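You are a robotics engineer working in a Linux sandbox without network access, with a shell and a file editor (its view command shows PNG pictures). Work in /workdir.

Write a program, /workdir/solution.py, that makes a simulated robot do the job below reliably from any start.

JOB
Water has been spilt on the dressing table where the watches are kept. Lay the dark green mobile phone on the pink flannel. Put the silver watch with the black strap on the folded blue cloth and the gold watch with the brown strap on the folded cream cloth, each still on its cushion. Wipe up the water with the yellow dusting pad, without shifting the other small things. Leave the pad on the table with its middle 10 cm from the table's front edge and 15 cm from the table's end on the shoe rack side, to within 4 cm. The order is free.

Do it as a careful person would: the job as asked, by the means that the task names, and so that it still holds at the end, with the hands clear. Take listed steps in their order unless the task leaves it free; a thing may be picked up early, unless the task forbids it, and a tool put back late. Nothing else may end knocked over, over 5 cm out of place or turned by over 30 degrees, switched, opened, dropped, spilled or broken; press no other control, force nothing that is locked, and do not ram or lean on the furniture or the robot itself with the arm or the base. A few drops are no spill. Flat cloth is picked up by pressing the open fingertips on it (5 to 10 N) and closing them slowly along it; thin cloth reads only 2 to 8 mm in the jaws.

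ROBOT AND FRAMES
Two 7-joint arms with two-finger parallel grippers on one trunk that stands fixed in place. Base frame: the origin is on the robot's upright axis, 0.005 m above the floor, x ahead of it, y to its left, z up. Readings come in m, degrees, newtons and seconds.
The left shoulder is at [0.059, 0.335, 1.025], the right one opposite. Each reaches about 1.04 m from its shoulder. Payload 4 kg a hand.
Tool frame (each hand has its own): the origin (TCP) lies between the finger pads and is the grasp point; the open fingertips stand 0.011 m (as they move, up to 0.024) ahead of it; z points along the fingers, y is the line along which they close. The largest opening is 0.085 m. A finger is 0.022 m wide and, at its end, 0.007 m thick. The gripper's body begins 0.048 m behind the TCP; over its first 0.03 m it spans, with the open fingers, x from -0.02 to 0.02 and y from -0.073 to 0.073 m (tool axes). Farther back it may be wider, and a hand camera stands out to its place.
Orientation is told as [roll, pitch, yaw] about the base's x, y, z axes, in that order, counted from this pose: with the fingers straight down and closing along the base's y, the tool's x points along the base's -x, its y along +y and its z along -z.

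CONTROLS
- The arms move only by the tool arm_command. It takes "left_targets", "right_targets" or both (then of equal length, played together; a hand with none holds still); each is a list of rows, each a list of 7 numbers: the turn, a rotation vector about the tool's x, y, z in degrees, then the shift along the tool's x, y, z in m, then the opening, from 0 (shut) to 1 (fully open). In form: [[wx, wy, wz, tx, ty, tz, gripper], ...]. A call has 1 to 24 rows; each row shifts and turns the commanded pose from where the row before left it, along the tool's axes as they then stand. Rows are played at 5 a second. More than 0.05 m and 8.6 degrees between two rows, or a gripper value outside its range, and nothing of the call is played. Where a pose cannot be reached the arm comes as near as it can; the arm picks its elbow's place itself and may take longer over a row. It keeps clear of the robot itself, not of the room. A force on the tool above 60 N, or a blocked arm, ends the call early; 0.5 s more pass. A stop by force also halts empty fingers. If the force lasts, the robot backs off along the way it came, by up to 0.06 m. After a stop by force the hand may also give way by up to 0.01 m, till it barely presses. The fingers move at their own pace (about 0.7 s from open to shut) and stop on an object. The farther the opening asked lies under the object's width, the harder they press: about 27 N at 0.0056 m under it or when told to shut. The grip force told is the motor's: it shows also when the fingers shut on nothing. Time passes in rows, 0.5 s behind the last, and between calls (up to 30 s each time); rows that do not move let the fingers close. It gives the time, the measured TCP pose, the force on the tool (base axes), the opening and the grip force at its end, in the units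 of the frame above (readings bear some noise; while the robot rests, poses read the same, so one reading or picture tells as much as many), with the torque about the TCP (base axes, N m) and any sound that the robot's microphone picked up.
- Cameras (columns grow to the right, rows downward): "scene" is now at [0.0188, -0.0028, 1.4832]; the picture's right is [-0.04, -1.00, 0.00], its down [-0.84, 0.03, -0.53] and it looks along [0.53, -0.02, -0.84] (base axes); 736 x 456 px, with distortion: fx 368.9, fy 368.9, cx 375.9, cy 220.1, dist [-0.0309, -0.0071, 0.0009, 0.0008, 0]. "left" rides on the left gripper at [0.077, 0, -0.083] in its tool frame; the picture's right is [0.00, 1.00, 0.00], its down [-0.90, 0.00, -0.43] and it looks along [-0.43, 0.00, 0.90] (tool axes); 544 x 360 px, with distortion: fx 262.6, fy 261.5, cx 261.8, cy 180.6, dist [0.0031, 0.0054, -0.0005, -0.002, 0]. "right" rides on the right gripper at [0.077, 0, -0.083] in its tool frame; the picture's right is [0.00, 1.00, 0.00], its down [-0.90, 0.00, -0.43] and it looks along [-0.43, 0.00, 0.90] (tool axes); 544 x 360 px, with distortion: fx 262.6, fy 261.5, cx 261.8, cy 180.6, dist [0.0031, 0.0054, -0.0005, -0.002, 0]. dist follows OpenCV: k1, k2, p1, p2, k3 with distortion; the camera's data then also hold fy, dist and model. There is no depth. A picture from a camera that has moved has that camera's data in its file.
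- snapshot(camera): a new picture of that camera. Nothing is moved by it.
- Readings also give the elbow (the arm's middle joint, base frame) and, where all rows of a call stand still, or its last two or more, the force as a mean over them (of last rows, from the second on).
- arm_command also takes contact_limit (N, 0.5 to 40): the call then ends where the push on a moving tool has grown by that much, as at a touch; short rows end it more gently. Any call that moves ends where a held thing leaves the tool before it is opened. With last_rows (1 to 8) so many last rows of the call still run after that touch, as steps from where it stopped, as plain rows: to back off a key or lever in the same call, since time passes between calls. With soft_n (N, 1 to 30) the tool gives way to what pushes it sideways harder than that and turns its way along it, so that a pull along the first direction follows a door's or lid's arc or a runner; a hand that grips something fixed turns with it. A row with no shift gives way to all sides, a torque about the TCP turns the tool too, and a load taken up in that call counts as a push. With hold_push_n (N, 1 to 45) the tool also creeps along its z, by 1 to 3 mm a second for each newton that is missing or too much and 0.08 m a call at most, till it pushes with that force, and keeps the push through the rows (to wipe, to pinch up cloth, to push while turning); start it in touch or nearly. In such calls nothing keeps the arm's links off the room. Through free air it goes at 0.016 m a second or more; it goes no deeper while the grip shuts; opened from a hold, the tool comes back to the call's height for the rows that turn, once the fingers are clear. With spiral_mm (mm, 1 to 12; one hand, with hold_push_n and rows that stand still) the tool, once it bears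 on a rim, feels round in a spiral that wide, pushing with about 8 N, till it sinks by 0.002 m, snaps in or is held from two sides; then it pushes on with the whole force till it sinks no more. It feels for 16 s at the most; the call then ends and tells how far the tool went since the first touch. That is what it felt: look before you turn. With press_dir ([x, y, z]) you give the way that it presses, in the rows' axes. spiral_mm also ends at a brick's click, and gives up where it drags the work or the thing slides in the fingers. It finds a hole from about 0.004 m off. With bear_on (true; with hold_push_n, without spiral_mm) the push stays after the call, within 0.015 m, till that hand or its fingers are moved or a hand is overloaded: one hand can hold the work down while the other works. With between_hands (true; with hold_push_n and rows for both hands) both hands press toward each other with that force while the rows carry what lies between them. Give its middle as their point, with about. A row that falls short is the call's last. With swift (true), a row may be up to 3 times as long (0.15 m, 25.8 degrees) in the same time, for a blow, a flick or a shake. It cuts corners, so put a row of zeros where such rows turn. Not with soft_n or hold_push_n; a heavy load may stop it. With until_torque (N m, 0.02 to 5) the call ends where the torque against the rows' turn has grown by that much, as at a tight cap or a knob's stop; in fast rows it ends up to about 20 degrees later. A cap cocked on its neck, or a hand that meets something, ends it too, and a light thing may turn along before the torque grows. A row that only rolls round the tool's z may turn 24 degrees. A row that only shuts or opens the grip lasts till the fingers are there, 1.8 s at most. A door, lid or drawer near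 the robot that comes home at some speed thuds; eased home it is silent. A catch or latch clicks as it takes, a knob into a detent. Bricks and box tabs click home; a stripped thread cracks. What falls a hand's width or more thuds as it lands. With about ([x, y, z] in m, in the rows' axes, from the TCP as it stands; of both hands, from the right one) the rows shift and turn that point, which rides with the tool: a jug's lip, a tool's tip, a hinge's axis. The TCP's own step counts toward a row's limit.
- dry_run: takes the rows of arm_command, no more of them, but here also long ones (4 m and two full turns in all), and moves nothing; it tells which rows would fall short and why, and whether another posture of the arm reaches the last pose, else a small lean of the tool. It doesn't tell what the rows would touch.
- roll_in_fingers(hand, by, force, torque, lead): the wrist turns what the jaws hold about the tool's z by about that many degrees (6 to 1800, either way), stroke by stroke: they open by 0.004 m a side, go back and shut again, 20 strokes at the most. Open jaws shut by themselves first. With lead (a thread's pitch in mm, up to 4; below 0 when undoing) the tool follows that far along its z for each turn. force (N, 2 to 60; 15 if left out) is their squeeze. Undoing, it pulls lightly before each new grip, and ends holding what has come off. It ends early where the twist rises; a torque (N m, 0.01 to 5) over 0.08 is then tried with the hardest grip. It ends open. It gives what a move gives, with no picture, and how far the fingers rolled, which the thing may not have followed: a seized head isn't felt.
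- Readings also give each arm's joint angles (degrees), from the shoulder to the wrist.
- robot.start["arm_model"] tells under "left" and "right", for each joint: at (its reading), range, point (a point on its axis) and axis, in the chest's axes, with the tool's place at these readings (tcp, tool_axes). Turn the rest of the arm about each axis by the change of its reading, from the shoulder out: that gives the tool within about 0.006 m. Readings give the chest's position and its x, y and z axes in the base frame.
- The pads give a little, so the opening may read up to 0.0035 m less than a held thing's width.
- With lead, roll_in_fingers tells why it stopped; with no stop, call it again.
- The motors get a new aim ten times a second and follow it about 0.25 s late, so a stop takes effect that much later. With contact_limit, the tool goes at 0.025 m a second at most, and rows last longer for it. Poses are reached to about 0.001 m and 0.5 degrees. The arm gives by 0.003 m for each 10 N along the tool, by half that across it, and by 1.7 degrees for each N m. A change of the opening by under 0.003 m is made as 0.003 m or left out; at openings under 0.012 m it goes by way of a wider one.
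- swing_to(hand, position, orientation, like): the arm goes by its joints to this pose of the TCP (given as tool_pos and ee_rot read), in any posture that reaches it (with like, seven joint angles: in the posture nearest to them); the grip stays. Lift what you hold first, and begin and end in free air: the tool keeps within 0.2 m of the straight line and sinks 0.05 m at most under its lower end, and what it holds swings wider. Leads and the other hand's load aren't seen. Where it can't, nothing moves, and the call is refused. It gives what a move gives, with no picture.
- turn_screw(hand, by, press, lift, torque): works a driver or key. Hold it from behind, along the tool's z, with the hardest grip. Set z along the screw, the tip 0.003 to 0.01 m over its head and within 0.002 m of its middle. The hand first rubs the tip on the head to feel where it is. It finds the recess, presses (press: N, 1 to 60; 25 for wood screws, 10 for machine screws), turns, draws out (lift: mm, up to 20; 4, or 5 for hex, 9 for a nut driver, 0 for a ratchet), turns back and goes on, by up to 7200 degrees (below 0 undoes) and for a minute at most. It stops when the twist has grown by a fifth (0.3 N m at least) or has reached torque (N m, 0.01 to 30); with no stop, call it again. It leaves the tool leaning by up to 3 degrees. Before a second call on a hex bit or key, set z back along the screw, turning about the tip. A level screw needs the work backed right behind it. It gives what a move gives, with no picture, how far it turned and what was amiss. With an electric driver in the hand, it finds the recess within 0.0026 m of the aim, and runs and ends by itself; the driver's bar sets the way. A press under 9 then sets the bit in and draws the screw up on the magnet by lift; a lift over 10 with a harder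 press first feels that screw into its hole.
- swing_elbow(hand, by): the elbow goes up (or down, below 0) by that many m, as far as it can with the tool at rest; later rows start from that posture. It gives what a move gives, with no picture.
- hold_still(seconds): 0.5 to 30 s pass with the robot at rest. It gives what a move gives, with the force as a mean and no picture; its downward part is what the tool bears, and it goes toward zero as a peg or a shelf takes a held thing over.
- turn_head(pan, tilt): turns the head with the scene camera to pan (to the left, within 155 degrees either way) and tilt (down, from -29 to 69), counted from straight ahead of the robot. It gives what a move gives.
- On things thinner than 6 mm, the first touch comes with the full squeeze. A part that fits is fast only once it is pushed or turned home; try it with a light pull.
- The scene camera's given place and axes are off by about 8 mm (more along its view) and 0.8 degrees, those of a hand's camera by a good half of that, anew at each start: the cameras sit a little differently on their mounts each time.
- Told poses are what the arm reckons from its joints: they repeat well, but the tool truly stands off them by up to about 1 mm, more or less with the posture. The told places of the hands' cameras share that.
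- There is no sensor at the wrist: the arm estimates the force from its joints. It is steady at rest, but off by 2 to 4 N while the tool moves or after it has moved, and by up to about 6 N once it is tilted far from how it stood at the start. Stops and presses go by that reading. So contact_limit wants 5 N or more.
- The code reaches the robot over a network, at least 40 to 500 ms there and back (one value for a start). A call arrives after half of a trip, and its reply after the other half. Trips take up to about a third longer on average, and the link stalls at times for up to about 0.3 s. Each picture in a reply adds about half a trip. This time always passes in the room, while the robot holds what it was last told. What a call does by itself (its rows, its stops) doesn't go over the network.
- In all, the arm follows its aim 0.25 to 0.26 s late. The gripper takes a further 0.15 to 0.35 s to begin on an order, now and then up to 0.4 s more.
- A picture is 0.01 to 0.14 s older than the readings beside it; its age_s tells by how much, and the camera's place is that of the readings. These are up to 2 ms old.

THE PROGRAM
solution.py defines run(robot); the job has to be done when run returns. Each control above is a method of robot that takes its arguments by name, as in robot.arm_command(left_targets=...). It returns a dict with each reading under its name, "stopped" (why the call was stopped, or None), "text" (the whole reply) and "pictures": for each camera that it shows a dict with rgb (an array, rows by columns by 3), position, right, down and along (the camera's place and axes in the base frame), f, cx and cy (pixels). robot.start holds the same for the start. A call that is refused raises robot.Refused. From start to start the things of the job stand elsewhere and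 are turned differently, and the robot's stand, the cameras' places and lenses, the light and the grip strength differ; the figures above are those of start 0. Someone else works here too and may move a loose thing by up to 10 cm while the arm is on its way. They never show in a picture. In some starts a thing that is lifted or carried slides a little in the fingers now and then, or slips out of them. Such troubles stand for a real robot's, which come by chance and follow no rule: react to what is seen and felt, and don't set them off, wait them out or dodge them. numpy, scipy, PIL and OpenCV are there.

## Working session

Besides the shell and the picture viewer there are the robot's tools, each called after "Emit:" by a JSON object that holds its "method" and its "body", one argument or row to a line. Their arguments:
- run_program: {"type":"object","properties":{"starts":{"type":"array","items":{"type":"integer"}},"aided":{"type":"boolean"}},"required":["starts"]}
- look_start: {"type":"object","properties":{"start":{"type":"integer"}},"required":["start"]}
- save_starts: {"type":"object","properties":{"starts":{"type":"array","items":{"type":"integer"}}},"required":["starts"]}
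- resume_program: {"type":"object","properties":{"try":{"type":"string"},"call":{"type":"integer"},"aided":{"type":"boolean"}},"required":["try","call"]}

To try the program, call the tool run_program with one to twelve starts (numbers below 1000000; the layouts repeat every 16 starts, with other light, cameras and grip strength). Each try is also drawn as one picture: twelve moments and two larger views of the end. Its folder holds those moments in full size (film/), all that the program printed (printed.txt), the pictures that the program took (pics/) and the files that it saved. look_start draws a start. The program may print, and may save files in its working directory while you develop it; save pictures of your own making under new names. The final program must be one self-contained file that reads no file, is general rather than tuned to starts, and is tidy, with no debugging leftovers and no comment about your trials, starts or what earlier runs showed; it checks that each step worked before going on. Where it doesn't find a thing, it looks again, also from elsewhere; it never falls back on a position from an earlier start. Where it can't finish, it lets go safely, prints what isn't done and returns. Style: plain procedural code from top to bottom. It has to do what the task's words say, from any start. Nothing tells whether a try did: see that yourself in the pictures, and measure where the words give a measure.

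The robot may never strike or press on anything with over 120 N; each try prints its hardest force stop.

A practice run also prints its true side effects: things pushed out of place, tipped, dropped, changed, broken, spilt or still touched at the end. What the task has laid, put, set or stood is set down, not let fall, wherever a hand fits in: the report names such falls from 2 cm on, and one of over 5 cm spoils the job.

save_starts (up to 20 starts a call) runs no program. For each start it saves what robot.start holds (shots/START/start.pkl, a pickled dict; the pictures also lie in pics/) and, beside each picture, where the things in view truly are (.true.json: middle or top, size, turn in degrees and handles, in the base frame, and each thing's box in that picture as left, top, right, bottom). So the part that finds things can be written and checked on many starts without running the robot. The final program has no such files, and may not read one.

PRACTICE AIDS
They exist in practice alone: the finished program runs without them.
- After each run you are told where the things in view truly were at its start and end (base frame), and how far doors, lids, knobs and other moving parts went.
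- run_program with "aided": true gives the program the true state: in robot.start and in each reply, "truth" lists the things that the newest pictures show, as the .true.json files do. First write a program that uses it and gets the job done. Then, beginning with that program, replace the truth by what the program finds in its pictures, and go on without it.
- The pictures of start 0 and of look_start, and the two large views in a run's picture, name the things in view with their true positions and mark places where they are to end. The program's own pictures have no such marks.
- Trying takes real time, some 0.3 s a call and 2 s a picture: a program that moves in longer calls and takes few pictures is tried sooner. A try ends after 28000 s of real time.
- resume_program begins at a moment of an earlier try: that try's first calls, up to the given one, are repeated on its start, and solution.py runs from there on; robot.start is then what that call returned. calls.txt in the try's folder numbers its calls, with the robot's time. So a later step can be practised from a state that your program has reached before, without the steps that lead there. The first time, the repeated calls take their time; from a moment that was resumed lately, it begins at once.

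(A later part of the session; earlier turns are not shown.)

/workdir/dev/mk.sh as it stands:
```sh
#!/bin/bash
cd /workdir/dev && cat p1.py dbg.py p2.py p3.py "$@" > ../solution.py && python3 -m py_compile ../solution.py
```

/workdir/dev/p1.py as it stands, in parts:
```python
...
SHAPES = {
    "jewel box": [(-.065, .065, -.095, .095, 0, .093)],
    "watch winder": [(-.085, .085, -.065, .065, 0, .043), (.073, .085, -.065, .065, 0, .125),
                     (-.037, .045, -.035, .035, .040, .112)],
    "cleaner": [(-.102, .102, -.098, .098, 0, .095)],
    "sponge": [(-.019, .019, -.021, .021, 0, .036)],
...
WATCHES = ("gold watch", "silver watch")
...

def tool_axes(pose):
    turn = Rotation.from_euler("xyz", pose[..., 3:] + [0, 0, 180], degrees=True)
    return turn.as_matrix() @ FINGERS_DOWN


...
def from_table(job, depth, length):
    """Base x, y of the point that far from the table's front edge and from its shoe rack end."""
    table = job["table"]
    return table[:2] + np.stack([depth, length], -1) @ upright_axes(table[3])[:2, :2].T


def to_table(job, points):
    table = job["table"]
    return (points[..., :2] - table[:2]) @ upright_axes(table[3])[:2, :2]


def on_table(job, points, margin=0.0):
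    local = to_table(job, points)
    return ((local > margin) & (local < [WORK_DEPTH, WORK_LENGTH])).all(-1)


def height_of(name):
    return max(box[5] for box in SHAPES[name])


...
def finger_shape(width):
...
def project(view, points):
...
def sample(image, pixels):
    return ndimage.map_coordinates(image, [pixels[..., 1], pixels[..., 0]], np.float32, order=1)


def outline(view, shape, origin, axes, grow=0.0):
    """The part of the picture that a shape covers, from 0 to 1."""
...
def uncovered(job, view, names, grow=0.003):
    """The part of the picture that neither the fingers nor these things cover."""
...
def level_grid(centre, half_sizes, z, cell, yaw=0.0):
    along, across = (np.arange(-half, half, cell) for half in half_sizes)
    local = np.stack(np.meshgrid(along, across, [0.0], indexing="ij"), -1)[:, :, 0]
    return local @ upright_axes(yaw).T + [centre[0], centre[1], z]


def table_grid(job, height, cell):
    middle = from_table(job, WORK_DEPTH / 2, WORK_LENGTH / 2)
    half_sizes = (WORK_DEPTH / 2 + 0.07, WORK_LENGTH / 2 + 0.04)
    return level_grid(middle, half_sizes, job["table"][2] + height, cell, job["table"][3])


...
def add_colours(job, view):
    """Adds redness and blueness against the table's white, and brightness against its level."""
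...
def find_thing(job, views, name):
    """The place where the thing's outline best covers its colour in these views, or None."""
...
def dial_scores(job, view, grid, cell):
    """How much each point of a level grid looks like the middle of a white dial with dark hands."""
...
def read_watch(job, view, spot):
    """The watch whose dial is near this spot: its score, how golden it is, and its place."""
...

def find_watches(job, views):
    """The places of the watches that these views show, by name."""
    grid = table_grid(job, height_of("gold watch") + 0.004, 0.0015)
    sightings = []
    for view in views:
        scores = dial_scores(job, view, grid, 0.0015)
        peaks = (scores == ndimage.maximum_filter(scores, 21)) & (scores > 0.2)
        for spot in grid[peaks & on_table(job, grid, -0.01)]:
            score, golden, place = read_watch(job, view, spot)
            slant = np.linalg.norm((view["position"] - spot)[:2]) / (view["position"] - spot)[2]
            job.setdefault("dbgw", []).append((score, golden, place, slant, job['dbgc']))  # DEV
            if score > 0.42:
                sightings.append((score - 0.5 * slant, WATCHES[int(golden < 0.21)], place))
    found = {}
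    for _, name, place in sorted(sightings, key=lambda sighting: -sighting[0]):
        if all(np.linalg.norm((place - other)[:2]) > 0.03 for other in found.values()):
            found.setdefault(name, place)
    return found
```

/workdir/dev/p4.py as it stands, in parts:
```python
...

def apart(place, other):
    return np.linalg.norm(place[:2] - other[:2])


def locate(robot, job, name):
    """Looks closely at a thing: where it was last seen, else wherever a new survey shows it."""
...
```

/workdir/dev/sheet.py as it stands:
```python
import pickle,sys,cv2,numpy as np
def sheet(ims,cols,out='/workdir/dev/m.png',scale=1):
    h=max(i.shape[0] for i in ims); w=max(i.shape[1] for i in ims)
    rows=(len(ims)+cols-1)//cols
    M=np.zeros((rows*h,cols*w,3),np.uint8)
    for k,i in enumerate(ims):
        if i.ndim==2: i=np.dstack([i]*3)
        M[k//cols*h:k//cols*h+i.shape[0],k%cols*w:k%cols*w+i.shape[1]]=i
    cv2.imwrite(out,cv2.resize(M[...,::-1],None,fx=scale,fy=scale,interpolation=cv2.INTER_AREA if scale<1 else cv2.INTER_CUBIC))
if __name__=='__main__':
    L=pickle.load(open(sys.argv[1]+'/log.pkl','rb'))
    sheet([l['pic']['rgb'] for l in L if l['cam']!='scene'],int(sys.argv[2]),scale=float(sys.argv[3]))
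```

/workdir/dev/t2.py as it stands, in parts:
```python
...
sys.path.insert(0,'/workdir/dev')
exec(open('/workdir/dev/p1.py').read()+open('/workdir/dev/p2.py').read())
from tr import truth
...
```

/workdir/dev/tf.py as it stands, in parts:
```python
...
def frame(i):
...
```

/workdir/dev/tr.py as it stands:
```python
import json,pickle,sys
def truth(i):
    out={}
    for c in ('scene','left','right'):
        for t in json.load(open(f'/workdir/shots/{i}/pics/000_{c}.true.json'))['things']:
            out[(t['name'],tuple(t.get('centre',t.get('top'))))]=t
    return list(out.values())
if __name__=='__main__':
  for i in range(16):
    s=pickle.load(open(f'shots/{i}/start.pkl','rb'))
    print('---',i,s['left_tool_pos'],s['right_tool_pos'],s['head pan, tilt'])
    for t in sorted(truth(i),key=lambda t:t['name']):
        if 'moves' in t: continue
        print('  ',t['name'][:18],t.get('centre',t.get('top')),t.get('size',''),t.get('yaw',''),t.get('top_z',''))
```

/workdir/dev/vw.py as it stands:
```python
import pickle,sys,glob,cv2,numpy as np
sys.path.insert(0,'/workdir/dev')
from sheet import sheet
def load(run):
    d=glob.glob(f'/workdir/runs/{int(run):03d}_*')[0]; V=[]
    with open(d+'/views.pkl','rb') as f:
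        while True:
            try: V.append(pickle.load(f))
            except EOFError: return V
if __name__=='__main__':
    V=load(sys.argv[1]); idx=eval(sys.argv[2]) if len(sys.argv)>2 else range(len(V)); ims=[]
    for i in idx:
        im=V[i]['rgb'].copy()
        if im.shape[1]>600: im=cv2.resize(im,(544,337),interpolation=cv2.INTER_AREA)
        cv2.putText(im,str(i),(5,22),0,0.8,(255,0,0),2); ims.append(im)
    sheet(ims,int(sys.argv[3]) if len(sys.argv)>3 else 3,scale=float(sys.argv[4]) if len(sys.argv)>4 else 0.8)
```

Emit:
{"method": "run_program", "body": {
  "starts": [7],
  "aided": true
}}

```text
start 7: the program crashed; ended at 46 s after 21 calls; force stops 0; side effects: none; picture: runs/009_start7/film.png
truly, at the start (base frame, m): mobile phone middle [0.714, -0.319, 0.769], turned -13.0 degrees; make-up flannel middle [0.841, -0.513, 0.768], its own corners [[0.746, -0.588, 0.768], [0.911, -0.609, 0.768], [0.934, -0.443, 0.768], [0.768, -0.422, 0.768]], 100% lying open; automatic watch on its cushion middle [0.691, -0.15, 0.784], turned 174.0 degrees; polishing cloth middle [0.618, 0.174, 0.771], turned -2.0 degrees; automatic watch on its cushion middle [0.747, -0.034, 0.784], turned 76.0 degrees; polishing cloth middle [0.626, 0.364, 0.771], turned -2.0 degrees; dusting pad middle [0.585, -0.355, 0.78]; dressing table top [0.815, 0.446, 0.765], turned -2.0 degrees; make-up sponge middle [0.59, -0.228, 0.783]; ultrasonic cleaner start button middle [0.757, 0.208, 0.857], slid to -0.0 (shut 0.0, open 0.004); watch winder power switch middle [0.829, -0.001, 0.813], slid to 0.0 (shut 0.0, open 0.028); musical jewel box crank middle [0.775, -0.349, 0.801], turned to 0.0 degrees (shut 0.0, open 360.0); watch winder cup middle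 [0.895, -0.018, 0.845], turned to -0.0 degrees (shut 0.0, open 360.0); ultrasonic cleaner lid middle [0.851, 0.264, 0.859], turned to -0.0 degrees (shut 0.0, open 100.0); musical jewel box lid middle [0.859, -0.287, 0.856], turned to -0.0 degrees (shut 0.0, open 100.0); ultrasonic cleaner middle [0.829, 0.265, 0.81], turned -92.0 degrees
truly, at the end (base frame, m): mobile phone middle [0.714, -0.319, 0.769], turned -13.0 degrees; make-up flannel middle [0.841, -0.513, 0.768], its own corners [[0.746, -0.588, 0.768], [0.911, -0.609, 0.768], [0.934, -0.443, 0.768], [0.768, -0.422, 0.768]], 100% lying open; automatic watch on its cushion middle [0.691, -0.15, 0.784], turned 174.0 degrees; polishing cloth middle [0.618, 0.174, 0.771], turned -2.0 degrees; automatic watch on its cushion middle [0.747, -0.034, 0.784], turned 76.0 degrees; polishing cloth middle [0.626, 0.364, 0.771], turned -2.0 degrees; dusting pad middle [0.585, -0.355, 0.78]; dressing table top [0.815, 0.446, 0.765], turned -2.0 degrees; right dressing chest jewellery drawer middle [0.723, -0.411, 0.614], slid to 0.0 (shut 0.0, open 0.36); musical jewel box crank middle [0.775, -0.349, 0.801], turned to 0.0 degrees (shut 0.0, open 360.0); make-up sponge middle [0.59, -0.228, 0.783]; stand of gel nail tips middle [0.673, 0.527, 0.775], turned -92.0 degrees; right dressing chest perfume drawer middle [0.723, -0.411, 0.455], slid to 0.0 (shut 0.0, open 0.36); stand of gel nail tips middle [0.679, 0.652, 0.775], turned -92.0 degrees; blusher compact lid middle [0.612, 0.74, 0.784], turned to -0.0 degrees (shut 0.0, open 100.0); musical jewel box middle [0.869, -0.287, 0.81], turned -92.0 degrees
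truly, parts that move: ultrasonic cleaner start button slides from 0 (shut) to 4 (open) mm: -0 at the start, -0 to -0 on the way, -0 at the end; watch winder power switch slides from 0 (shut) to 28 (open) mm: 0 at the start, 0 to 0 on the way, 0 at the end; musical jewel box crank turns from 0 (shut) to 360 (open) degrees: 0 at the start, 0 to 0 on the way, 0 at the end; watch winder cup turns from 0 (shut) to 360 (open) degrees: -0 at the start, -0 to -0 on the way, -0 at the end; ultrasonic cleaner lid turns from 0 (shut) to 100 (open) degrees: -0 at the start, -0 to -0 on the way, -0 at the end; musical jewel box lid turns from 0 (shut) to 100 (open) degrees: -0 at the start, -0 to -0 on the way, -0 at the end; blusher compact lid turns from 0 (shut) to 100 (open) degrees: -0 at the start, -0 to -0 on the way, -0 at the end; nail lamp start button slides from 0 (shut) to 4 (open) mm: -0 at the start, -0 to -0 on the way, -0 at the end
Traceback (most recent call last):
  File "solution.py", line 1001, in run
    say(job, get_bearings(robot, job), job["table"])
             ~~~~~~~~~~~~^^^^^^^^^^^^
  File "solution.py", line 828, in get_bearings
    if not (feel_table(robot, job) and find_table(job, views, 0.03, 2)):
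            ~~~~~~~~~~^^^^^^^^^^^^
  File "solution.py", line 804, in feel_table
    say(job, "table", z0, job["table"][2], job["reading"]["right_wrist_force"], [t["foot_top_z"][0] for t in DBG["last"] or [] if "pad" in t["name"]])  # DEV
                                                                                 ~^^^^^^^^^^^^^^
KeyError: 'foot_top_z'
```

```bash
cd /workdir && cat $(ls -d runs/* | tail -1)/log.txt | cut -c1-220
```

```text
17 offset [-0.005 -0.     0.005] 0.7249
31 offset [ 0.    -0.003 -0.008] 0.724
34 v6 spon[2 6]/-2 pad[-1 -3]/-2 phon[ 1 -3]/0 flan[ 4 -9]/82
44 stopped: stopped in row 17 (right hand): the force on the tool changed by as much as was asked; the [ 0.545 -0.591  0.791  0.2    0.    -0.1  ] [0.5, -0.7, -1.6]
```

```bash
cd /workdir && sed -i 's/t\["foot_top_z"\]\[0\] for t in DBG/t["centre"][2] - 0.015 for t in DBG/' dev/p3.py && dev/mk.sh p4.py e2.py
```

```text
(no output)
```

Emit:
{"method": "run_program", "body": {
  "starts": [7],
  "aided": true
}}

```text
start 7: the program ran to its end; ended at 377 s after 175 calls; force stops 0; side effects: none; picture: runs/010_start7/film.png
truly, at the start (base frame, m): mobile phone middle [0.714, -0.319, 0.769], turned -13.0 degrees; make-up flannel middle [0.841, -0.513, 0.768], its own corners [[0.746, -0.588, 0.768], [0.911, -0.609, 0.768], [0.934, -0.443, 0.768], [0.768, -0.422, 0.768]], 100% lying open; automatic watch on its cushion middle [0.691, -0.15, 0.784], turned 174.0 degrees; polishing cloth middle [0.618, 0.174, 0.771], turned -2.0 degrees; automatic watch on its cushion middle [0.747, -0.034, 0.784], turned 76.0 degrees; polishing cloth middle [0.626, 0.364, 0.771], turned -2.0 degrees; dusting pad middle [0.585, -0.355, 0.78]; dressing table top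 [0.815, 0.446, 0.765], turned -2.0 degrees; make-up sponge middle [0.59, -0.228, 0.783]; ultrasonic cleaner start button middle [0.757, 0.208, 0.857], slid to -0.0 (shut 0.0, open 0.004); watch winder power switch middle [0.829, -0.001, 0.813], slid to 0.0 (shut 0.0, open 0.028); musical jewel box crank middle [0.775, -0.349, 0.801], turned to 0.0 degrees (shut 0.0, open 360.0); watch winder cup middle [0.895, -0.018, 0.845], turned to -0.0 degrees (shut 0.0, open 360.0); ultrasonic cleaner lid middle [0.851, 0.264, 0.859], turned to -0.0 degrees (shut 0.0, open 100.0); musical jewel box lid middle [0.859, -0.287, 0.856], turned to -0.0 degrees (shut 0.0, open 100.0); ultrasonic cleaner middle [0.829, 0.265, 0.81], turned -92.0 degrees
truly, at the end (base frame, m): mobile phone middle [0.846, -0.518, 0.774], turned -100.0 degrees; make-up flannel middle [0.841, -0.513, 0.768], its own corners [[0.746, -0.588, 0.768], [0.911, -0.609, 0.768], [0.934, -0.443, 0.768], [0.768, -0.422, 0.768]], 100% lying open; automatic watch on its cushion middle [0.619, 0.175, 0.796], turned -159.0 degrees; polishing cloth middle [0.618, 0.174, 0.771], turned -2.0 degrees; automatic watch on its cushion middle [0.624, 0.365, 0.796], turned 80.0 degrees; polishing cloth middle [0.626, 0.364, 0.771], turned -2.0 degrees; dusting pad middle [0.589, -0.497, 0.78]; dressing table top [0.815, 0.446, 0.765], turned -2.0 degrees; stand of gel nail tips middle [0.673, 0.527, 0.775], turned -92.0 degrees; make-up sponge middle [0.59, -0.228, 0.783]; stand of gel nail tips middle [0.679, 0.652, 0.775], turned -92.0 degrees; blusher compact lid middle [0.612, 0.74, 0.784], turned to -0.0 degrees (shut 0.0, open 100.0); blusher compact middle [0.612, 0.74, 0.772], turned -99.0 degrees; musical jewel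 box crank middle [0.775, -0.349, 0.801], turned to 0.0 degrees (shut 0.0, open 360.0)
truly, parts that move: ultrasonic cleaner start button slides from 0 (shut) to 4 (open) mm: -0 at the start, -0 to -0 on the way, -0 at the end; watch winder power switch slides from 0 (shut) to 28 (open) mm: 0 at the start, 0 to 0 on the way, 0 at the end; musical jewel box crank turns from 0 (shut) to 360 (open) degrees: 0 at the start, 0 to 0 on the way, 0 at the end; watch winder cup turns from 0 (shut) to 360 (open) degrees: -0 at the start, -0 to -0 on the way, -0 at the end; ultrasonic cleaner lid turns from 0 (shut) to 100 (open) degrees: -0 at the start, -0 to -0 on the way, -0 at the end; musical jewel box lid turns from 0 (shut) to 100 (open) degrees: -0 at the start, -0 to -0 on the way, -0 at the end; blusher compact lid turns from 0 (shut) to 100 (open) degrees: -0 at the start, -0 to -0 on the way, -0 at the end; nail lamp start button slides from 0 (shut) to 4 (open) mm: -0 at the start, -0 to -0 on the way, -0 at the end
```

```bash
cd /workdir && cat $(ls -d runs/* | tail -1)/log.txt | cut -c1-220
```

```text
18 offset [-0.006 -0.     0.006] 0.7785
34 offset [ 0.001 -0.003 -0.008] 0.697
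37 v6 spon[2 6]/-2 pad[ 0 -3]/-2 phon[ 1 -2]/0 flan[ 4 -9]/82
49 stopped: stopped in row 18 (right hand): the force on the tool changed by as much as was asked; the [ 0.546 -0.593  0.791 -0.3   -0.1    0.1  ] [0.8, 0.3, 0.5]
51 table 0.7678 0.7677 [-1.1, 1.1, 6.0] [0.765]
53 v6 jewe@[371 369]/-2 watc@[379 643]/-2 clea@[305 920]/-2 spon[3 6]/-2 pad[ 1 -2]/-2 phon[ 1 -2]/0 blue[-1  0]/-1 crea[-2 -1]/0 flan[ 3 -4]/82 gold[-1  0]/0 silv[-1  1]/0
53 True [ 0.488 -0.644  0.768 -2.2  ]
62 v7 gold[-1  0]/0
62 gold watch grasp [  0.  13. -14.] (0, array([ 0.,  0., 13., -0.,  0.]), 27) 0.1 [ 0.624  0.363  0.78  74.862]
70 v8 gold[1 1]/0 silv[2 2]/-6
74 v9
81 v10 gold[-1 -1]/1
83 v11 gold[0 0]/1
83 gold watch grasp [ -0.  11. -12.] (0, array([-0., -0., 11., -0.,  0.]), 20) 0.1 [ 0.624  0.363  0.78  80.252]
91 v12 gold[0 0]/-1 silv[2 2]/2
96 v13
102 v14 gold[-1  0]/-1
102 gold watch grasp [ -0.  11. -14.] (0, array([ 0., -0., 11., -0.,  0.]), 20) 0.1 [ 0.624  0.363  0.78  74.924]
110 v15 gold[0 0]/-1 silv[2 2]/2
115 v16
121 v17 gold[-1  0]/1
121 gold watch grasp [ -0.  11. -12.] (0, array([ 0., -0., 11., -0., -0.]), 20) 0.1 [ 0.624  0.363  0.78  79.71 ]
128 v18 gold[1 0]/-1 silv[3 2]/2
133 v19
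140 v20 gold[-1  0]/1
140 gold watch grasp [ -0.  11. -12.] (0, array([ 0., -0., 11., -0., -0.]), 20) 0.1 [ 0.624  0.363  0.78  79.71 ]
148 v21 gold[0 0]/-1 silv[2 2]/2
153 v22
159 v23 gold[-1  0]/1
159 gold watch grasp [  0.  11. -12.] (0, array([-0.,  0., 11., -0.,  0.]), 20) 0.1 [ 0.624  0.363  0.78  80.145]
166 v24 gold[0 0]/-1 silv[2 2]/2
171 v25 gold[1 0]/1
176 gold watch shut 0.0461 36.9 [-0.2, 0.3, 0.9]
176 route [[250, 671, 9], [197, 695, 24], [98, 1012, 30]]
184 v26 crea[0 1]/0
186 gold watch down -0.0006 0.0461 [0.6, 2.1, 3.0]
192 v27 gold[-1  0]/0
192 gold watch RESULT True
199 v28 silv[ 3 -2]/2
199 silver watch grasp [ 1. 18. -5.] (1, array([-2.,  1., 18., -0.,  1.]), 43) 0.8 [ 0.617  0.174  0.78  -3.614]
199 silver watch grasp [  3. -23.  89.] (2, array([  4.,   3., -23.,   0.,   0.]), 43) 1.2 [  0.617   0.174   0.78  -37.67 ]
199 silver watch grasp [ -3.  26. -92.] (0, array([ 3., -3., 26., -0.,  1.]), 42) 1.2 [ 0.617  0.174  0.78  18.32 ]
213 v29 silv[ 0 -1]/2
218 v30 silv[ 0 -1]/2
223 silver watch shut 0.0463 36.5 [1.0, 0.9, -1.6]
223 route [[184, 501, 8], [199, 528, 24], [97, 822, 30]]
230 v31 blue[-2  1]/0
232 silver watch down -0.0011 0.0463 [0.3, 0.3, -0.9]
239 v32 silv[-1  0]/-1 gold[-1 -3]/0
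239 silver watch RESULT True
252 v35 pad[ 2 -2]/-2
252 pad grasp [ 0.  0. 86.] (2, array([-1.,  0.,  0.,  0., -0.]), 28) 0.4 [  0.595  -0.128   0.768 -14.098]
261 v36 pad[1 0]/-2
266 v37 pad[1 0]/-2
271 pad shut 0.0412 7.6 [2.3, -0.4, 3.8]
271 route [[88, 292, 12], [97, 301, 24], [188, 388, 24], [150, 520, 30], [150, 520, 18]]
279 stopped: stopped in row 5 (right hand): the force on the tool changed by as much as was asked; the  [ 0.658 -0.131  0.803 -0.2    0.4   86.8  ] [0.3, 0.0, 2.0]
283 [ 0.004  0.001 -0.     0.8    0.201 -0.285] [5.4, -1.4, 5.8] 0.0416
283 route [[39, 521, 8], [79, 533, 24], [186, 479, 24], [100, 150, 30], [100, 150, 18]]
295 stopped: stopped in row 6 (right hand): the force on the tool changed by as much as was asked; the  [ 0.591 -0.499  0.802 -0.1    0.4   40.1  ] [1.4, 0.8, 1.4]
295 pad down 0.0057 0.0412 [1.4, 0.8, 1.4]
305 v40 pad[ 0 -4]/-49
305 pad RESULT True
308 v41 phon[ 3 -2]/0
308 slide right [  0.      0.    -13.076] [ -0.027  -0.04    0.    -17.363] [  0.69   -0.361   0.768 -30.439]
315 v42 phon[ 4 -2]/0
320 v43 phon[ 3 -2]/0
325 pressed [ 0.002 -0.    -0.     0.2    0.4    0.126] [0.2, 0.0, 5.9]
329 slid [1.4, 0.2, 5.3]
331 short [0.001 0.    0.006 0.2   0.3   0.1  ]
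334 v44 phon[ 3 -3]/-1
334 phone grasp [ 0. 18. 65.] (2, array([ 0.,  0., 18., -7.,  0.]), 18) 1.1 [   0.844   -0.517    0.774 -100.   ]
342 v45 phon[ 2 -4]/0
347 v46 phon[ 1 -5]/0
352 phone shut 0.068 36.5 [1.1, -0.1, -0.1]
352 route [[194, 292, 8], [171, 272, 24], [226, 167, 24], [351, 141, 24]]
365 v47
367 phone down 0.0012 0.068 [0.3, -0.6, 0.4]
373 v48 phon[ 4 -5]/0
373 phone RESULT True
```

```bash
cd /workdir && ls -la --time-style=full-iso runs/010_start7 | head -20; ls -la --time-style=full-iso runs/010_start7/pics | awk '{print $7,$9}' | grep png | awk '{printf "%s ", substr($1,4,5)}'; python3 dev/vw.py 10 "[8,9,26,29,30,33,34,38,39,43,46,47,48,49]" 4 0.7
```

```text
total 31296
drwxr-xr-x  4 agent agent     4096 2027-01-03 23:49:51.978416710 +0000 .
drwxr-xr-x 16 agent agent     4096 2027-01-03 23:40:26.666392866 +0000 ..
-rw-r--r--  1 agent agent     3841 1970-01-01 00:00:00.000000000 +0000 calls.txt
drwxr-xr-x  2 agent agent     4096 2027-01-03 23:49:51.926416708 +0000 film
-rw-r--r--  1 agent agent  1518615 1970-01-01 00:00:00.000000000 +0000 film.png
-rw-r--r--  1 agent agent     4134 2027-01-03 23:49:34.289232012 +0000 log.txt
drwxr-xr-x  2 agent agent     4096 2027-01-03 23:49:38.456397543 +0000 pics
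-rw-r--r--  1 agent agent        0 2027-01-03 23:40:26.970392879 +0000 printed.txt
-rw-r--r--  1 agent agent    48128 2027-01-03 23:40:26.671649316 +0000 solution.py
-rw-r--r--  1 agent agent 30441511 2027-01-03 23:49:38.502416142 +0000 views.pkl
00:00 00:00 00:00 00:00 00:00 00:00 00:00 00:00 00:00 00:00 00:00 00:00 00:00 00:00 00:00 00:00 00:00 00:00 00:00 00:00 00:00 00:00 00:00 00:00 00:00 00:00 00:00 00:00 00:00 00:00 00:00 00:00 00:00 00:00 00:00 00:00 00:00 00:00 00:00 00:00 00:00 00:00 00:00 00:00 00:00 00:00 00:00 00:00 00:00 00:00 00:00 00:00 00:00 
```

View /workdir/dev/m.png

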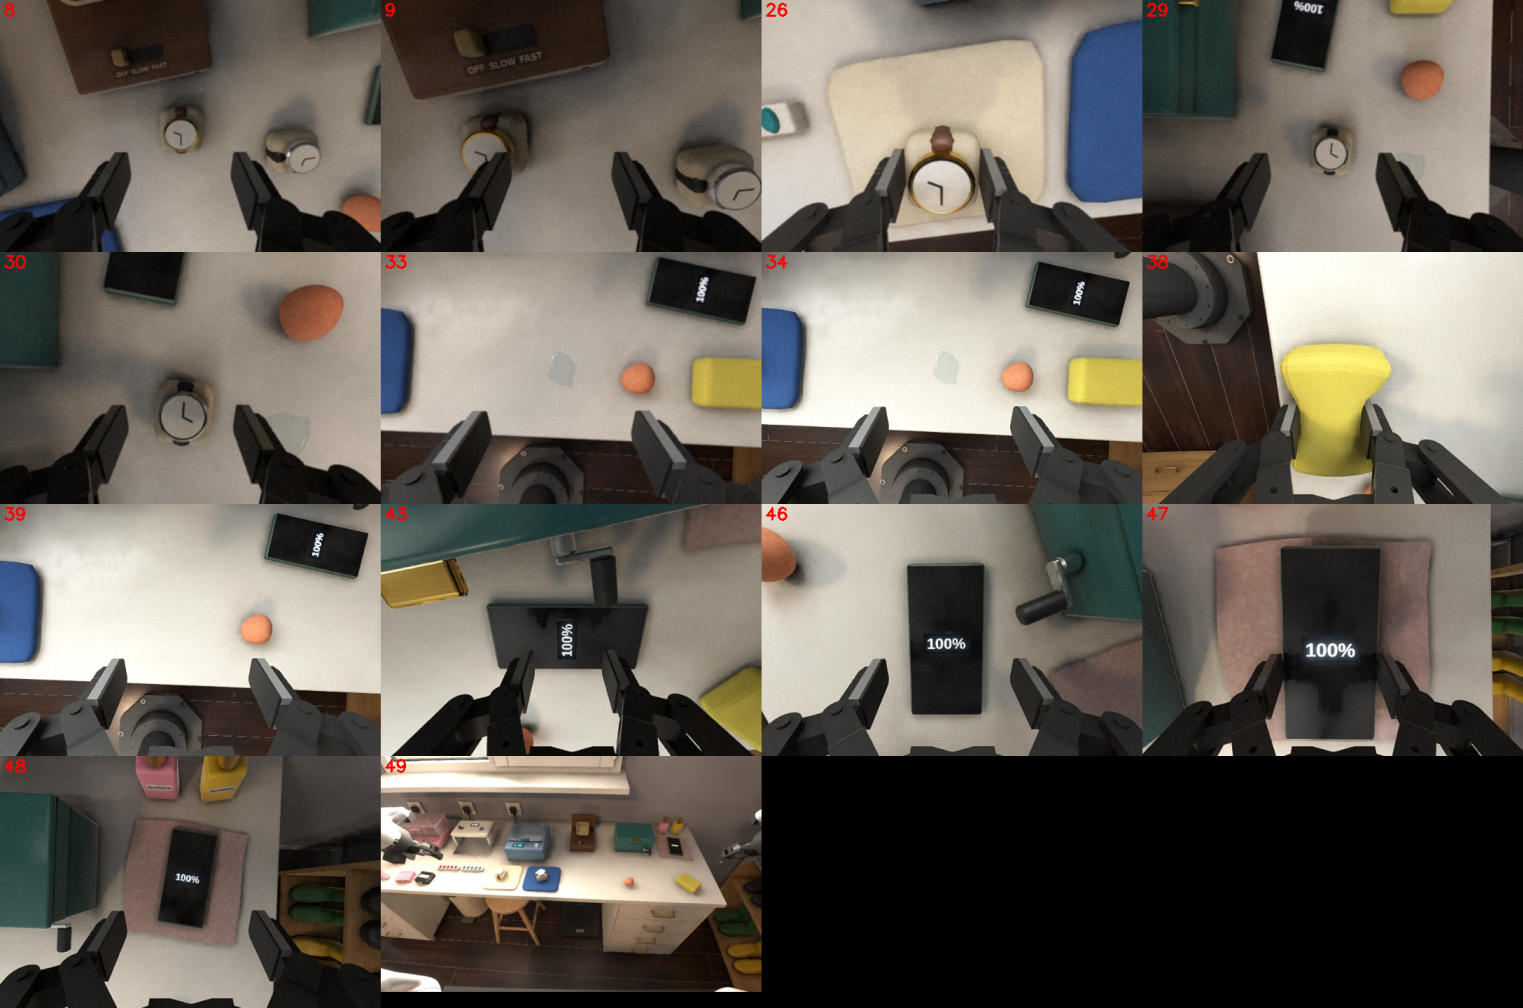

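```bash
cd /workdir && cat > dev/lib.py <<'E'
import sys,glob
sys.path.insert(0,'/workdir/dev')
exec(''.join(open(f).read() for f in sorted(glob.glob('/workdir/dev/p[0-9].py'))))
from vw import load
from sheet import sheet
np.set_printoptions(precision=3,suppress=True,linewidth=200)
def say(*a): pass
def check(*a): pass
def revive(v):
    job=dict(table=v['table'].copy(),places=dict(v['places']),whites=dict(v['whites']))
    v['clear']=np.ones(v['rgb'].shape[:2],np.float32)
    if v['camera']!='scene': v['clear']-=outline(v,finger_shape(v['width']),v['pose'][:3],tool_axes(v['pose']),0.002)
    add_colours(job,v); return job,v
E
python3 - <<'E'
import sys; sys.path.insert(0,'/workdir/dev')
from lib import *
V=load(10)
for i in (8,9,12,13,24,25):
    v=V[i]; A=tool_axes(v['pose']); print(i,v['pose'],v['position'],(v['position']-v['pose'][:3])@A,v['along']@A,v['age_s'],v['places']['gold watch'])
E
sed -n 22,40p runs/010_start7/calls.txt
```

```text
8 [  0.744  -0.033   0.89    0.3    12.1   -13.9  ] [ 0.795 -0.047  0.979] [ 0.071  0.002 -0.077] [-0.431 -0.     0.902] 0.084 [ 0.746 -0.034  0.768 76.   ]
9 [  0.744  -0.032   0.833   0.2    12.5   -13.9  ] [ 0.795 -0.046  0.923] [ 0.071  0.002 -0.077] [-0.431 -0.001  0.902] 0.069 [ 0.748 -0.033  0.768 76.   ]
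12 [  0.759   0.018   0.889  -0.3    11.3   -12.5  ] [0.812 0.005 0.978] [ 0.071  0.002 -0.076] [-0.43   0.     0.903] 0.086 [ 0.761  0.018  0.768 78.   ]
13 [  0.758   0.019   0.834  -0.3    11.3   -14.   ] [0.81  0.004 0.923] [ 0.071  0.001 -0.076] [-0.431  0.     0.902] 0.091 [ 0.761  0.018  0.768 76.   ]
24 [  0.757   0.018   0.89    0.2    11.3   -12.2  ] [0.81  0.005 0.978] [ 0.071  0.001 -0.076] [-0.43  -0.     0.903] 0.092 [ 0.76   0.018  0.768 78.   ]
25 [  0.759   0.019   0.833   0.2    11.1   -14.1  ] [0.812 0.004 0.922] [ 0.071  0.002 -0.076] [-0.431 -0.001  0.902] 0.087 [ 0.761  0.018  0.768 76.   ]
22 52.9 s arm_command
23 57.7 s arm_command
24 61.5 s arm_command
25 61.6 s snapshot
26 62.8 s dry_run
27 65.3 s arm_command
28 69.5 s arm_command
29 69.6 s snapshot
30 74.3 s arm_command
31 74.5 s snapshot
32 76.0 s arm_command
33 78.0 s arm_command
34 81.2 s arm_command
35 81.3 s snapshot
36 83.0 s arm_command
37 83.1 s snapshot
38 84.2 s dry_run
39 87.4 s arm_command
40 90.8 s arm_command
```

```bash
cd /workdir && python3 - <<'E'
import sys,time; sys.path.insert(0,'/workdir/dev')
from lib import *
V=load(10); ims=[]
for i in (12,13,16,19,22,25,30):
    job,v=revive(V[i]); t=time.time(); r=find_watches(job,[v]); print(i,list(r),[(round(a,2),round(b,2),c) for a,b,c,*_ in job.get('dbgw',[])],round(time.time()-t,2))
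    g=level_grid(job['places']['gold watch' if i<30 else 'silver watch'],(.04,.04),job['table'][2]+.039,.0005); print('   fine',dial_scores(job,v,g,.0005).max())
    for dz in (.039,.043):
        g=table_grid(job,dz,.0015); print('   coarse',dial_scores(job,v,g,.0015).max())
    if i in (13,30): ims.append(v['rgb'][120:320,160:380])
sheet(ims,2,scale=2)
job,v=revive(V[47]); print(find_thing(job,[v],'flannel'),job['dbg'])
E
```

```text
12 ['gold watch', 'silver watch'] [(np.float32(0.74), np.float32(-0.03), array([ 0.693, -0.148,  0.768, -4.   ])), (np.float32(0.94), np.float32(0.5), array([ 0.761,  0.018,  0.768, 76.   ]))] 0.32
   fine 0.93816674
   coarse 0.76339376
   coarse 0.59997946
13 [] [] 0.21
   fine 0.8535955
   coarse 0.5537771
   coarse 0.17594989
16 [] [] 0.2
   fine 0.8228396
   coarse 0.5537289
   coarse 0.1984537
19 [] [] 0.3
   fine 0.8104013
   coarse 0.52012163
   coarse 0.15309615
22 [] [] 0.23
   fine 0.8473332
   coarse 0.5388446
   coarse 0.19456229
25 ['gold watch'] [(np.float32(0.82), np.float32(0.44), array([ 0.762,  0.018,  0.768, 78.   ]))] 0.21
   fine 0.8307521
   coarse 0.5581703
   coarse 0.20432131
30 ['silver watch'] [(np.float32(0.72), np.float32(0.03), array([ 0.691, -0.151,  0.768, -4.   ]))] 0.22
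   fine 0.72476363
   coarse 0.52091414
   coarse 0.43212694
None (np.float32(0.24487098), np.float32(0.9330231))
```

View /workdir/dev/m.png

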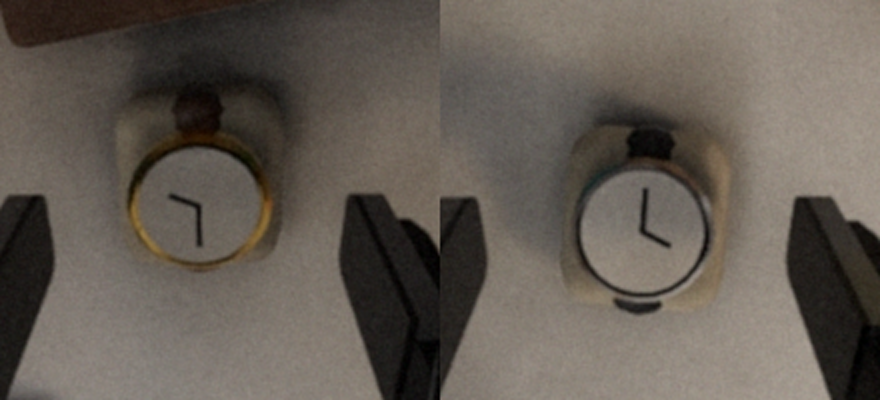

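```bash
cd /workdir && python3 - <<'E'
import sys,time,pickle; sys.path.insert(0,'/workdir/dev')
from lib import *
from tf import frame
def flat(job,v):
    g=level_grid(from_table(job,.10,.52),(.11,.11),job['table'][2],.001,job['table'][3]); px=project(v,g)
    im=np.dstack([np.log(sample(v['rgb'][...,c],px)+4) for c in range(3)])
    bg=np.dstack([cv2.resize(ndimage.median_filter(im[::4,::4,c],21),im.shape[1::-1]) for c in range(3)])
    return np.clip(128+600*(im-bg),0,255).astype(np.uint8)[::-1,::-1]
ims=[]
for r,I in ((8,(0,3,4,6,7,8,14,15)),(10,(33,34,38,39,49))):
    V=load(r)
    for i in I:
        job,v=revive(V[i]); job['table']=V[-1]['table']; ims.append(flat(job,v))
for s in (16,17,18,24,25,30):
    D=pickle.load(open(f'/workdir/dev/d{s}.pkl','rb')); o,yaw,R=frame(s%16); job=dict(table=np.array([*(o+R@[-.015,-.02]),D['z'],np.degrees(yaw)]))
    for k in (3,5): 
        v=dict(D['log'][k]['pic']); ims.append(flat(job,v))
sheet(ims,7,scale=0.95)
E
```

```text
(no output)
```

View /workdir/dev/m.png

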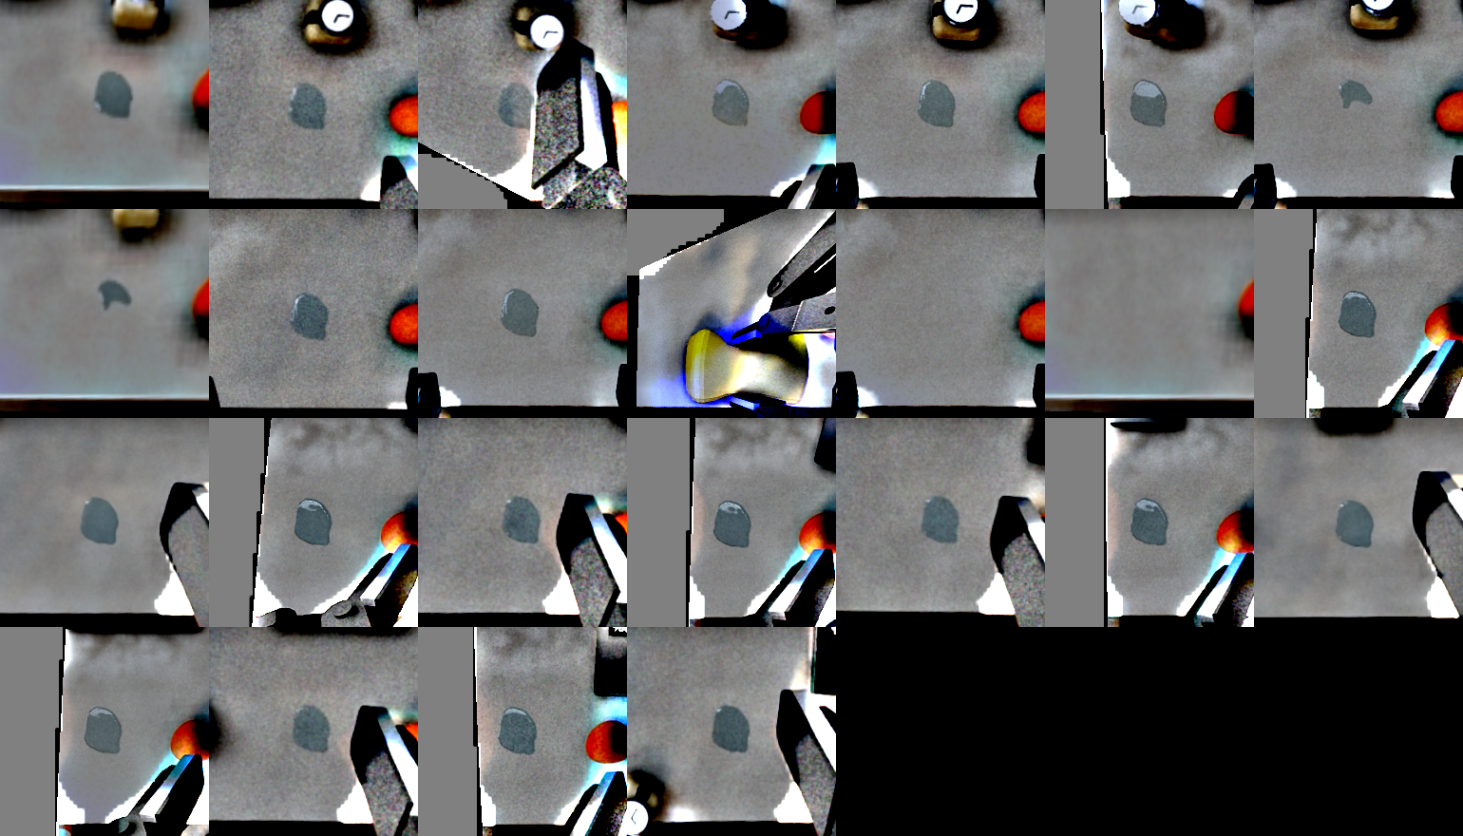

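```bash
cd /workdir && python3 - <<'E'
p='/workdir/dev/p1.py'; s=open(p).read()
a=s.index("def find_watches")
s=s[:a]+'''def find_watches(job, views):
    """The places of the watches that these views show, by name."""
    sightings = []
    for view, foot in itertools.product(views, (-0.002, height_of("blue cloth") - 0.002)):
        grid = table_grid(job, foot + height_of("gold watch"), 0.0015)
        scores = dial_scores(job, view, grid, 0.0015)
        peaks = (scores == ndimage.maximum_filter(scores, 21)) & (scores > 0.17)
        for spot in grid[peaks & on_table(job, grid, -0.01)]:
            score, golden, place = read_watch(job, view, spot)
            slant = np.linalg.norm((view["position"] - spot)[:2]) / (view["position"] - spot)[2]
            job.setdefault("dbgw", []).append((score, golden, place, slant, job['dbgc']))  # DEV
            if score > 0.42:
                sightings.append((score - 0.5 * slant, WATCHES[int(golden < 0.21)], place))
    found = {}
    for _, name, place in sorted(sightings, key=lambda sighting: -sighting[0]):
        if all(apart(place, other) > 0.03 for other in found.values()):
            found.setdefault(name, place)
    return found


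def find_water(job, views):
    """The points of the plainest puddle, a grey patch with a sharp rim on the bare top, or None."""
    cell = 0.0015
    grid, puddles = table_grid(job, 0, cell), []
    for view in views:
        pixels = project(view, grid)
        bare = (sample(uncovered(job, view, SHAPES, 0.008), pixels) > 0.9) & on_table(job, grid, 0.008)
        shade = cv2.GaussianBlur(np.log(view["rgb"][..., 0] + np.float32(4)), (0, 0), 1.0)
        shade, tint = sample(shade, pixels), sample(view["blue"] - view["red"], pixels)
        darker = ndimage.grey_closing(shade * bare, int(0.09 / cell)) - shade
        slope = ndimage.maximum_filter(ndimage.gaussian_gradient_magnitude(shade, 0.8), 3)
        for least in (0.045, 0.07, 0.10, 0.14):
            labels, _ = ndimage.label(ndimage.binary_opening(bare & (darker > least)))
            for label in np.flatnonzero(np.bincount(labels.ravel())[1:] > 25) + 1:
                patch = ndimage.binary_fill_holes(labels == label)
                rim = ndimage.binary_dilation(patch) & ~patch
                around = ndimage.binary_dilation(patch, iterations=4) & ~patch
                sharpness = np.percentile((slope * bare)[rim], 25)
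                depth = np.median(shade[around]) - np.percentile(shade[patch], 20)
                bluer = np.median(tint[patch]) - np.median(tint[around])
                job.setdefault("dbgp", []).append((least, sharpness, depth, bluer, patch.sum(), *to_table(job, grid[patch].mean(0))))  # DEV
                if sharpness > max(0.012, 0.12 * depth) and depth < 0.3 and bluer > 0.01:
                    puddles.append((sharpness * patch.sum() ** 0.5, grid[patch]))
    return max(puddles, key=lambda puddle: puddle[0])[1] if puddles else None
'''
s=s.replace('''def tool_axes(''','''def apart(place, other):
    return np.linalg.norm(place[:2] - other[:2])


def tool_axes(''',1)
open(p,'w').write(s)
p='/workdir/dev/p4.py'; s=open(p).read()
s=s.replace('''def apart(place, other):
    return np.linalg.norm(place[:2] - other[:2])


''','')
open(p,'w').write(s)
E
cat > dev/t5.py <<'E'
import sys,time; sys.path.insert(0,'/workdir/dev')
from lib import *
for r in eval(sys.argv[1]):
    V=load(r); first=[v for v in V if len(v['places'])>8][0]
    for i,v in enumerate(V):
        if v['camera']=='scene' or v['position'][2]<first['table'][2]+.25: continue
        if len(v['places'])<8: v['places']=first['places']; v['table']=first['table']
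        job,v=revive(v); t=time.time(); w=find_water(job,[v]); P=np.array(job.get('dbgp',[[0]*7])); real=np.hypot(P[:,5]-.09,P[:,6]-.515)<.025
        f=P[~real]; f=f[f[:,2]<.4]
        print(r,i,None if w is None else to_table(job,w.mean(0)),P[real][P[real][:,1].argmax()][:5] if real.any() else '','| false',f[f[:,1].argmax()] if len(f) and f[:,1].max()>.008 else '','%.1f'%(time.time()-t))
E
python3 dev/t5.py 8,10
```

```text
8 1 [0.317 0.796]  | false [ 0.14   0.037  0.104 -0.001 44.     0.152  1.163] 0.5
8 2 None  | false [ 0.045  0.037  0.095 -0.024 45.     0.235  1.24 ] 0.3
8 3 [0.096 0.525] [  0.07    0.027   0.089   0.033 608.   ] | false [ 0.045  0.05   0.126  0.007 67.     0.318  0.804] 0.4
8 4 [0.364 0.482] [  0.045   0.009   0.072   0.034 434.   ] | false [ 0.045  0.051  0.107  0.001 39.     0.364  0.798] 0.5
8 5 [0.395 0.25 ]  | false [  0.07    0.082   0.158   0.008 162.      0.371   0.558] 0.4
8 6 [0.098 0.519] [  0.045   0.019   0.066   0.013 571.   ] | false  0.4
8 7 [0.099 0.523] [  0.07    0.027   0.077   0.023 594.   ] | false [ 0.07   0.009  0.028  0.005 86.     0.141  0.277] 0.2
8 8 [0.094 0.52 ] [  0.07    0.03    0.078   0.02  453.   ] | false [ 0.045  0.009  0.024  0.005 56.     0.248  0.199] 0.4
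8 13 None  | false [   0.14     0.027    0.353   -0.032 2155.       0.107    0.117] 0.2
8 14 [0.111 0.524] [  0.045   0.027   0.082   0.024 285.   ] | false  0.2
10 1 [0.154 1.161]  | false [ 0.1    0.035  0.115  0.002 45.     0.153  1.161] 0.4
10 2 [0.253 1.237]  | false [  0.07    0.014   0.134   0.011 332.      0.255   1.232] 0.3
10 3 [0.095 0.523] [  0.07    0.027   0.088   0.034 599.   ] | false [ 0.045  0.023  0.057  0.007 30.     0.283  0.36 ] 0.5
10 4 [0.374 0.796] [  0.045   0.008   0.072   0.034 407.   ] | false [  0.045   0.042   0.237   0.031 156.      0.374   0.796] 0.5
10 5 [0.373 0.558]  | false [  0.1     0.092   0.176   0.016 132.      0.373   0.558] 0.5
10 6 [0.098 0.519] [  0.045   0.018   0.064   0.013 567.   ] | false  0.4
10 7 [0.096 0.525] [  0.07    0.024   0.084   0.04  578.   ] | false [  0.07    0.029   0.14    0.015 146.      0.362   0.8  ] 0.3
10 10 [0.096 0.524] [  0.07    0.033   0.1     0.044 664.   ] | false [ 0.14   0.144  0.399 -0.006 26.     0.249  0.683] 0.4
10 11 [0.359 0.804]  | false [ 0.14   0.034  0.076  0.024 47.     0.359  0.804] 0.3
10 14 [0.373 0.485]  | false [ 0.045  0.028  0.062  0.001 55.     0.127  0.726] 0.3
10 17 [0.375 0.487]  | false [ 0.045  0.042  0.092  0.003 31.     0.313  0.8  ] 0.3
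10 20 [0.361 0.803]  | false [  0.045   0.04    0.079  -0.005 102.      0.321   0.79 ] 0.4
10 23 [0.362 0.801]  | false [  0.1     0.046   0.14    0.015 117.      0.362   0.801] 0.3
10 27 None  | false [  0.14    0.078   0.268  -0.021 395.      0.242   1.152] 0.3
10 28 [0.1   0.522] [  0.045   0.029   0.084   0.023 674.   ] | false [ 0.07   0.026  0.054  0.001 88.     0.131  0.275] 0.2
10 32 [0.092 0.542]  | false [ 0.07   0.047  0.074  0.038 38.     0.092  0.542] 0.2
10 33 [0.095 0.523] [  0.1     0.031   0.093   0.035 584.   ] | false [ 0.045  0.012  0.034  0.004 66.     0.222  0.461] 0.2
10 34 [0.099 0.521] [  0.07    0.028   0.077   0.019 585.   ] | false [ 0.07   0.015  0.03   0.    28.     0.039  0.278] 0.2
10 35 None [  0.045   0.004   0.02   -0.003 203.   ] | false [  0.045   0.009   0.043   0.005 158.      0.243   0.197] 0.2
10 39 None  | false [ 0.07   0.011  0.053  0.003 71.     0.222  0.471] 0.1
10 40 None  | false [  0.045   0.009   0.033   0.009 112.      0.236   0.052] 0.2
10 41 None  | false [ 0.045  0.069  0.206 -0.007 45.     0.367  0.557] 0.3
10 44 None  | false  0.3
10 48 None  | false [ 0.1    0.028  0.042 -0.002 30.     0.377  0.258] 0.3
```

```bash
cd /workdir && python3 - <<'E'
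p='/workdir/dev/p1.py'; s=open(p).read()
a=s.index("                patch = ndimage.binary_fill_holes"); b=s.index("    return max(puddles")
s=s[:a]+'''                patch = ndimage.binary_fill_holes(labels == label)
                away = cv2.distanceTransform(np.uint8(~patch), cv2.DIST_L2, 3)
                around = (away > 3) & (away < 7)
                sharpness = np.percentile(slope[~patch & (away < 1.2)], 25)
                unrest = np.percentile(np.where(bare, slope, 1)[around], 80)
                depth = np.median(shade[around]) - np.percentile(shade[patch], 20)
                bluer = np.median(tint[patch]) - np.median(tint[around])
                job.setdefault("dbgp", []).append((sharpness, sharpness / (unrest + .002), depth, bluer, patch.sum(), *to_table(job, grid[patch].mean(0))))  # DEV
                if sharpness > 2 * unrest + 0.004 and 0.04 < depth < 0.25 and bluer > 0.005:
                    puddles.append((sharpness * patch.sum() ** 0.5, grid[patch]))
'''+s[b:]
open(p,'w').write(s)
p='/workdir/dev/t5.py'; s=open(p).read()
s=s.replace(">.008 else",">1 else").replace("        print(r,i","        if real.any() or (len(f) and f[:,1].max()>1): print(r,i")
open(p,'w').write(s)
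E
python3 dev/t5.py 8,10
```

```text
8 3 [0.096 0.525] [  0.026   2.394   0.104   0.044 687.   ] | false  0.3
8 4 None [  0.009   0.009   0.093   0.044 434.   ] | false  0.4
8 6 None [  0.019   1.87    0.074   0.017 571.   ] | false  0.3
8 7 [0.099 0.523] [  0.027   2.735   0.088   0.028 668.   ] | false  0.2
8 8 [0.094 0.52 ] [  0.029   3.205   0.085   0.023 514.   ] | false  0.3
8 13 None  | false [   0.02     1.331    0.336   -0.016 3544.       0.107    0.128] 0.2
8 14 [0.111 0.524] [  0.027   3.601   0.089   0.029 285.   ] | false  0.2
10 3 [0.095 0.523] [  0.026   2.5     0.104   0.044 680.   ] | false  0.4
10 4 None [ 0.007  0.249  0.028  0.009 40.   ] | false  0.4
10 6 None [  0.018   1.565   0.073   0.015 567.   ] | false  0.3
10 7 None [  0.009   0.354   0.093   0.041 198.   ] | false  0.2
10 10 None [  0.031   0.791   0.11    0.049 559.   ] | false  0.3
10 28 [0.1   0.522] [  0.029   2.9     0.089   0.028 674.   ] | false  0.2
10 33 [0.095 0.523] [  0.031   2.055   0.107   0.044 584.   ] | false  0.2
10 34 [0.099 0.521] [  0.028   3.376   0.094   0.026 656.   ] | false  0.2
10 35 None [  0.004   0.245   0.049  -0.011 203.   ] | false  0.2
```

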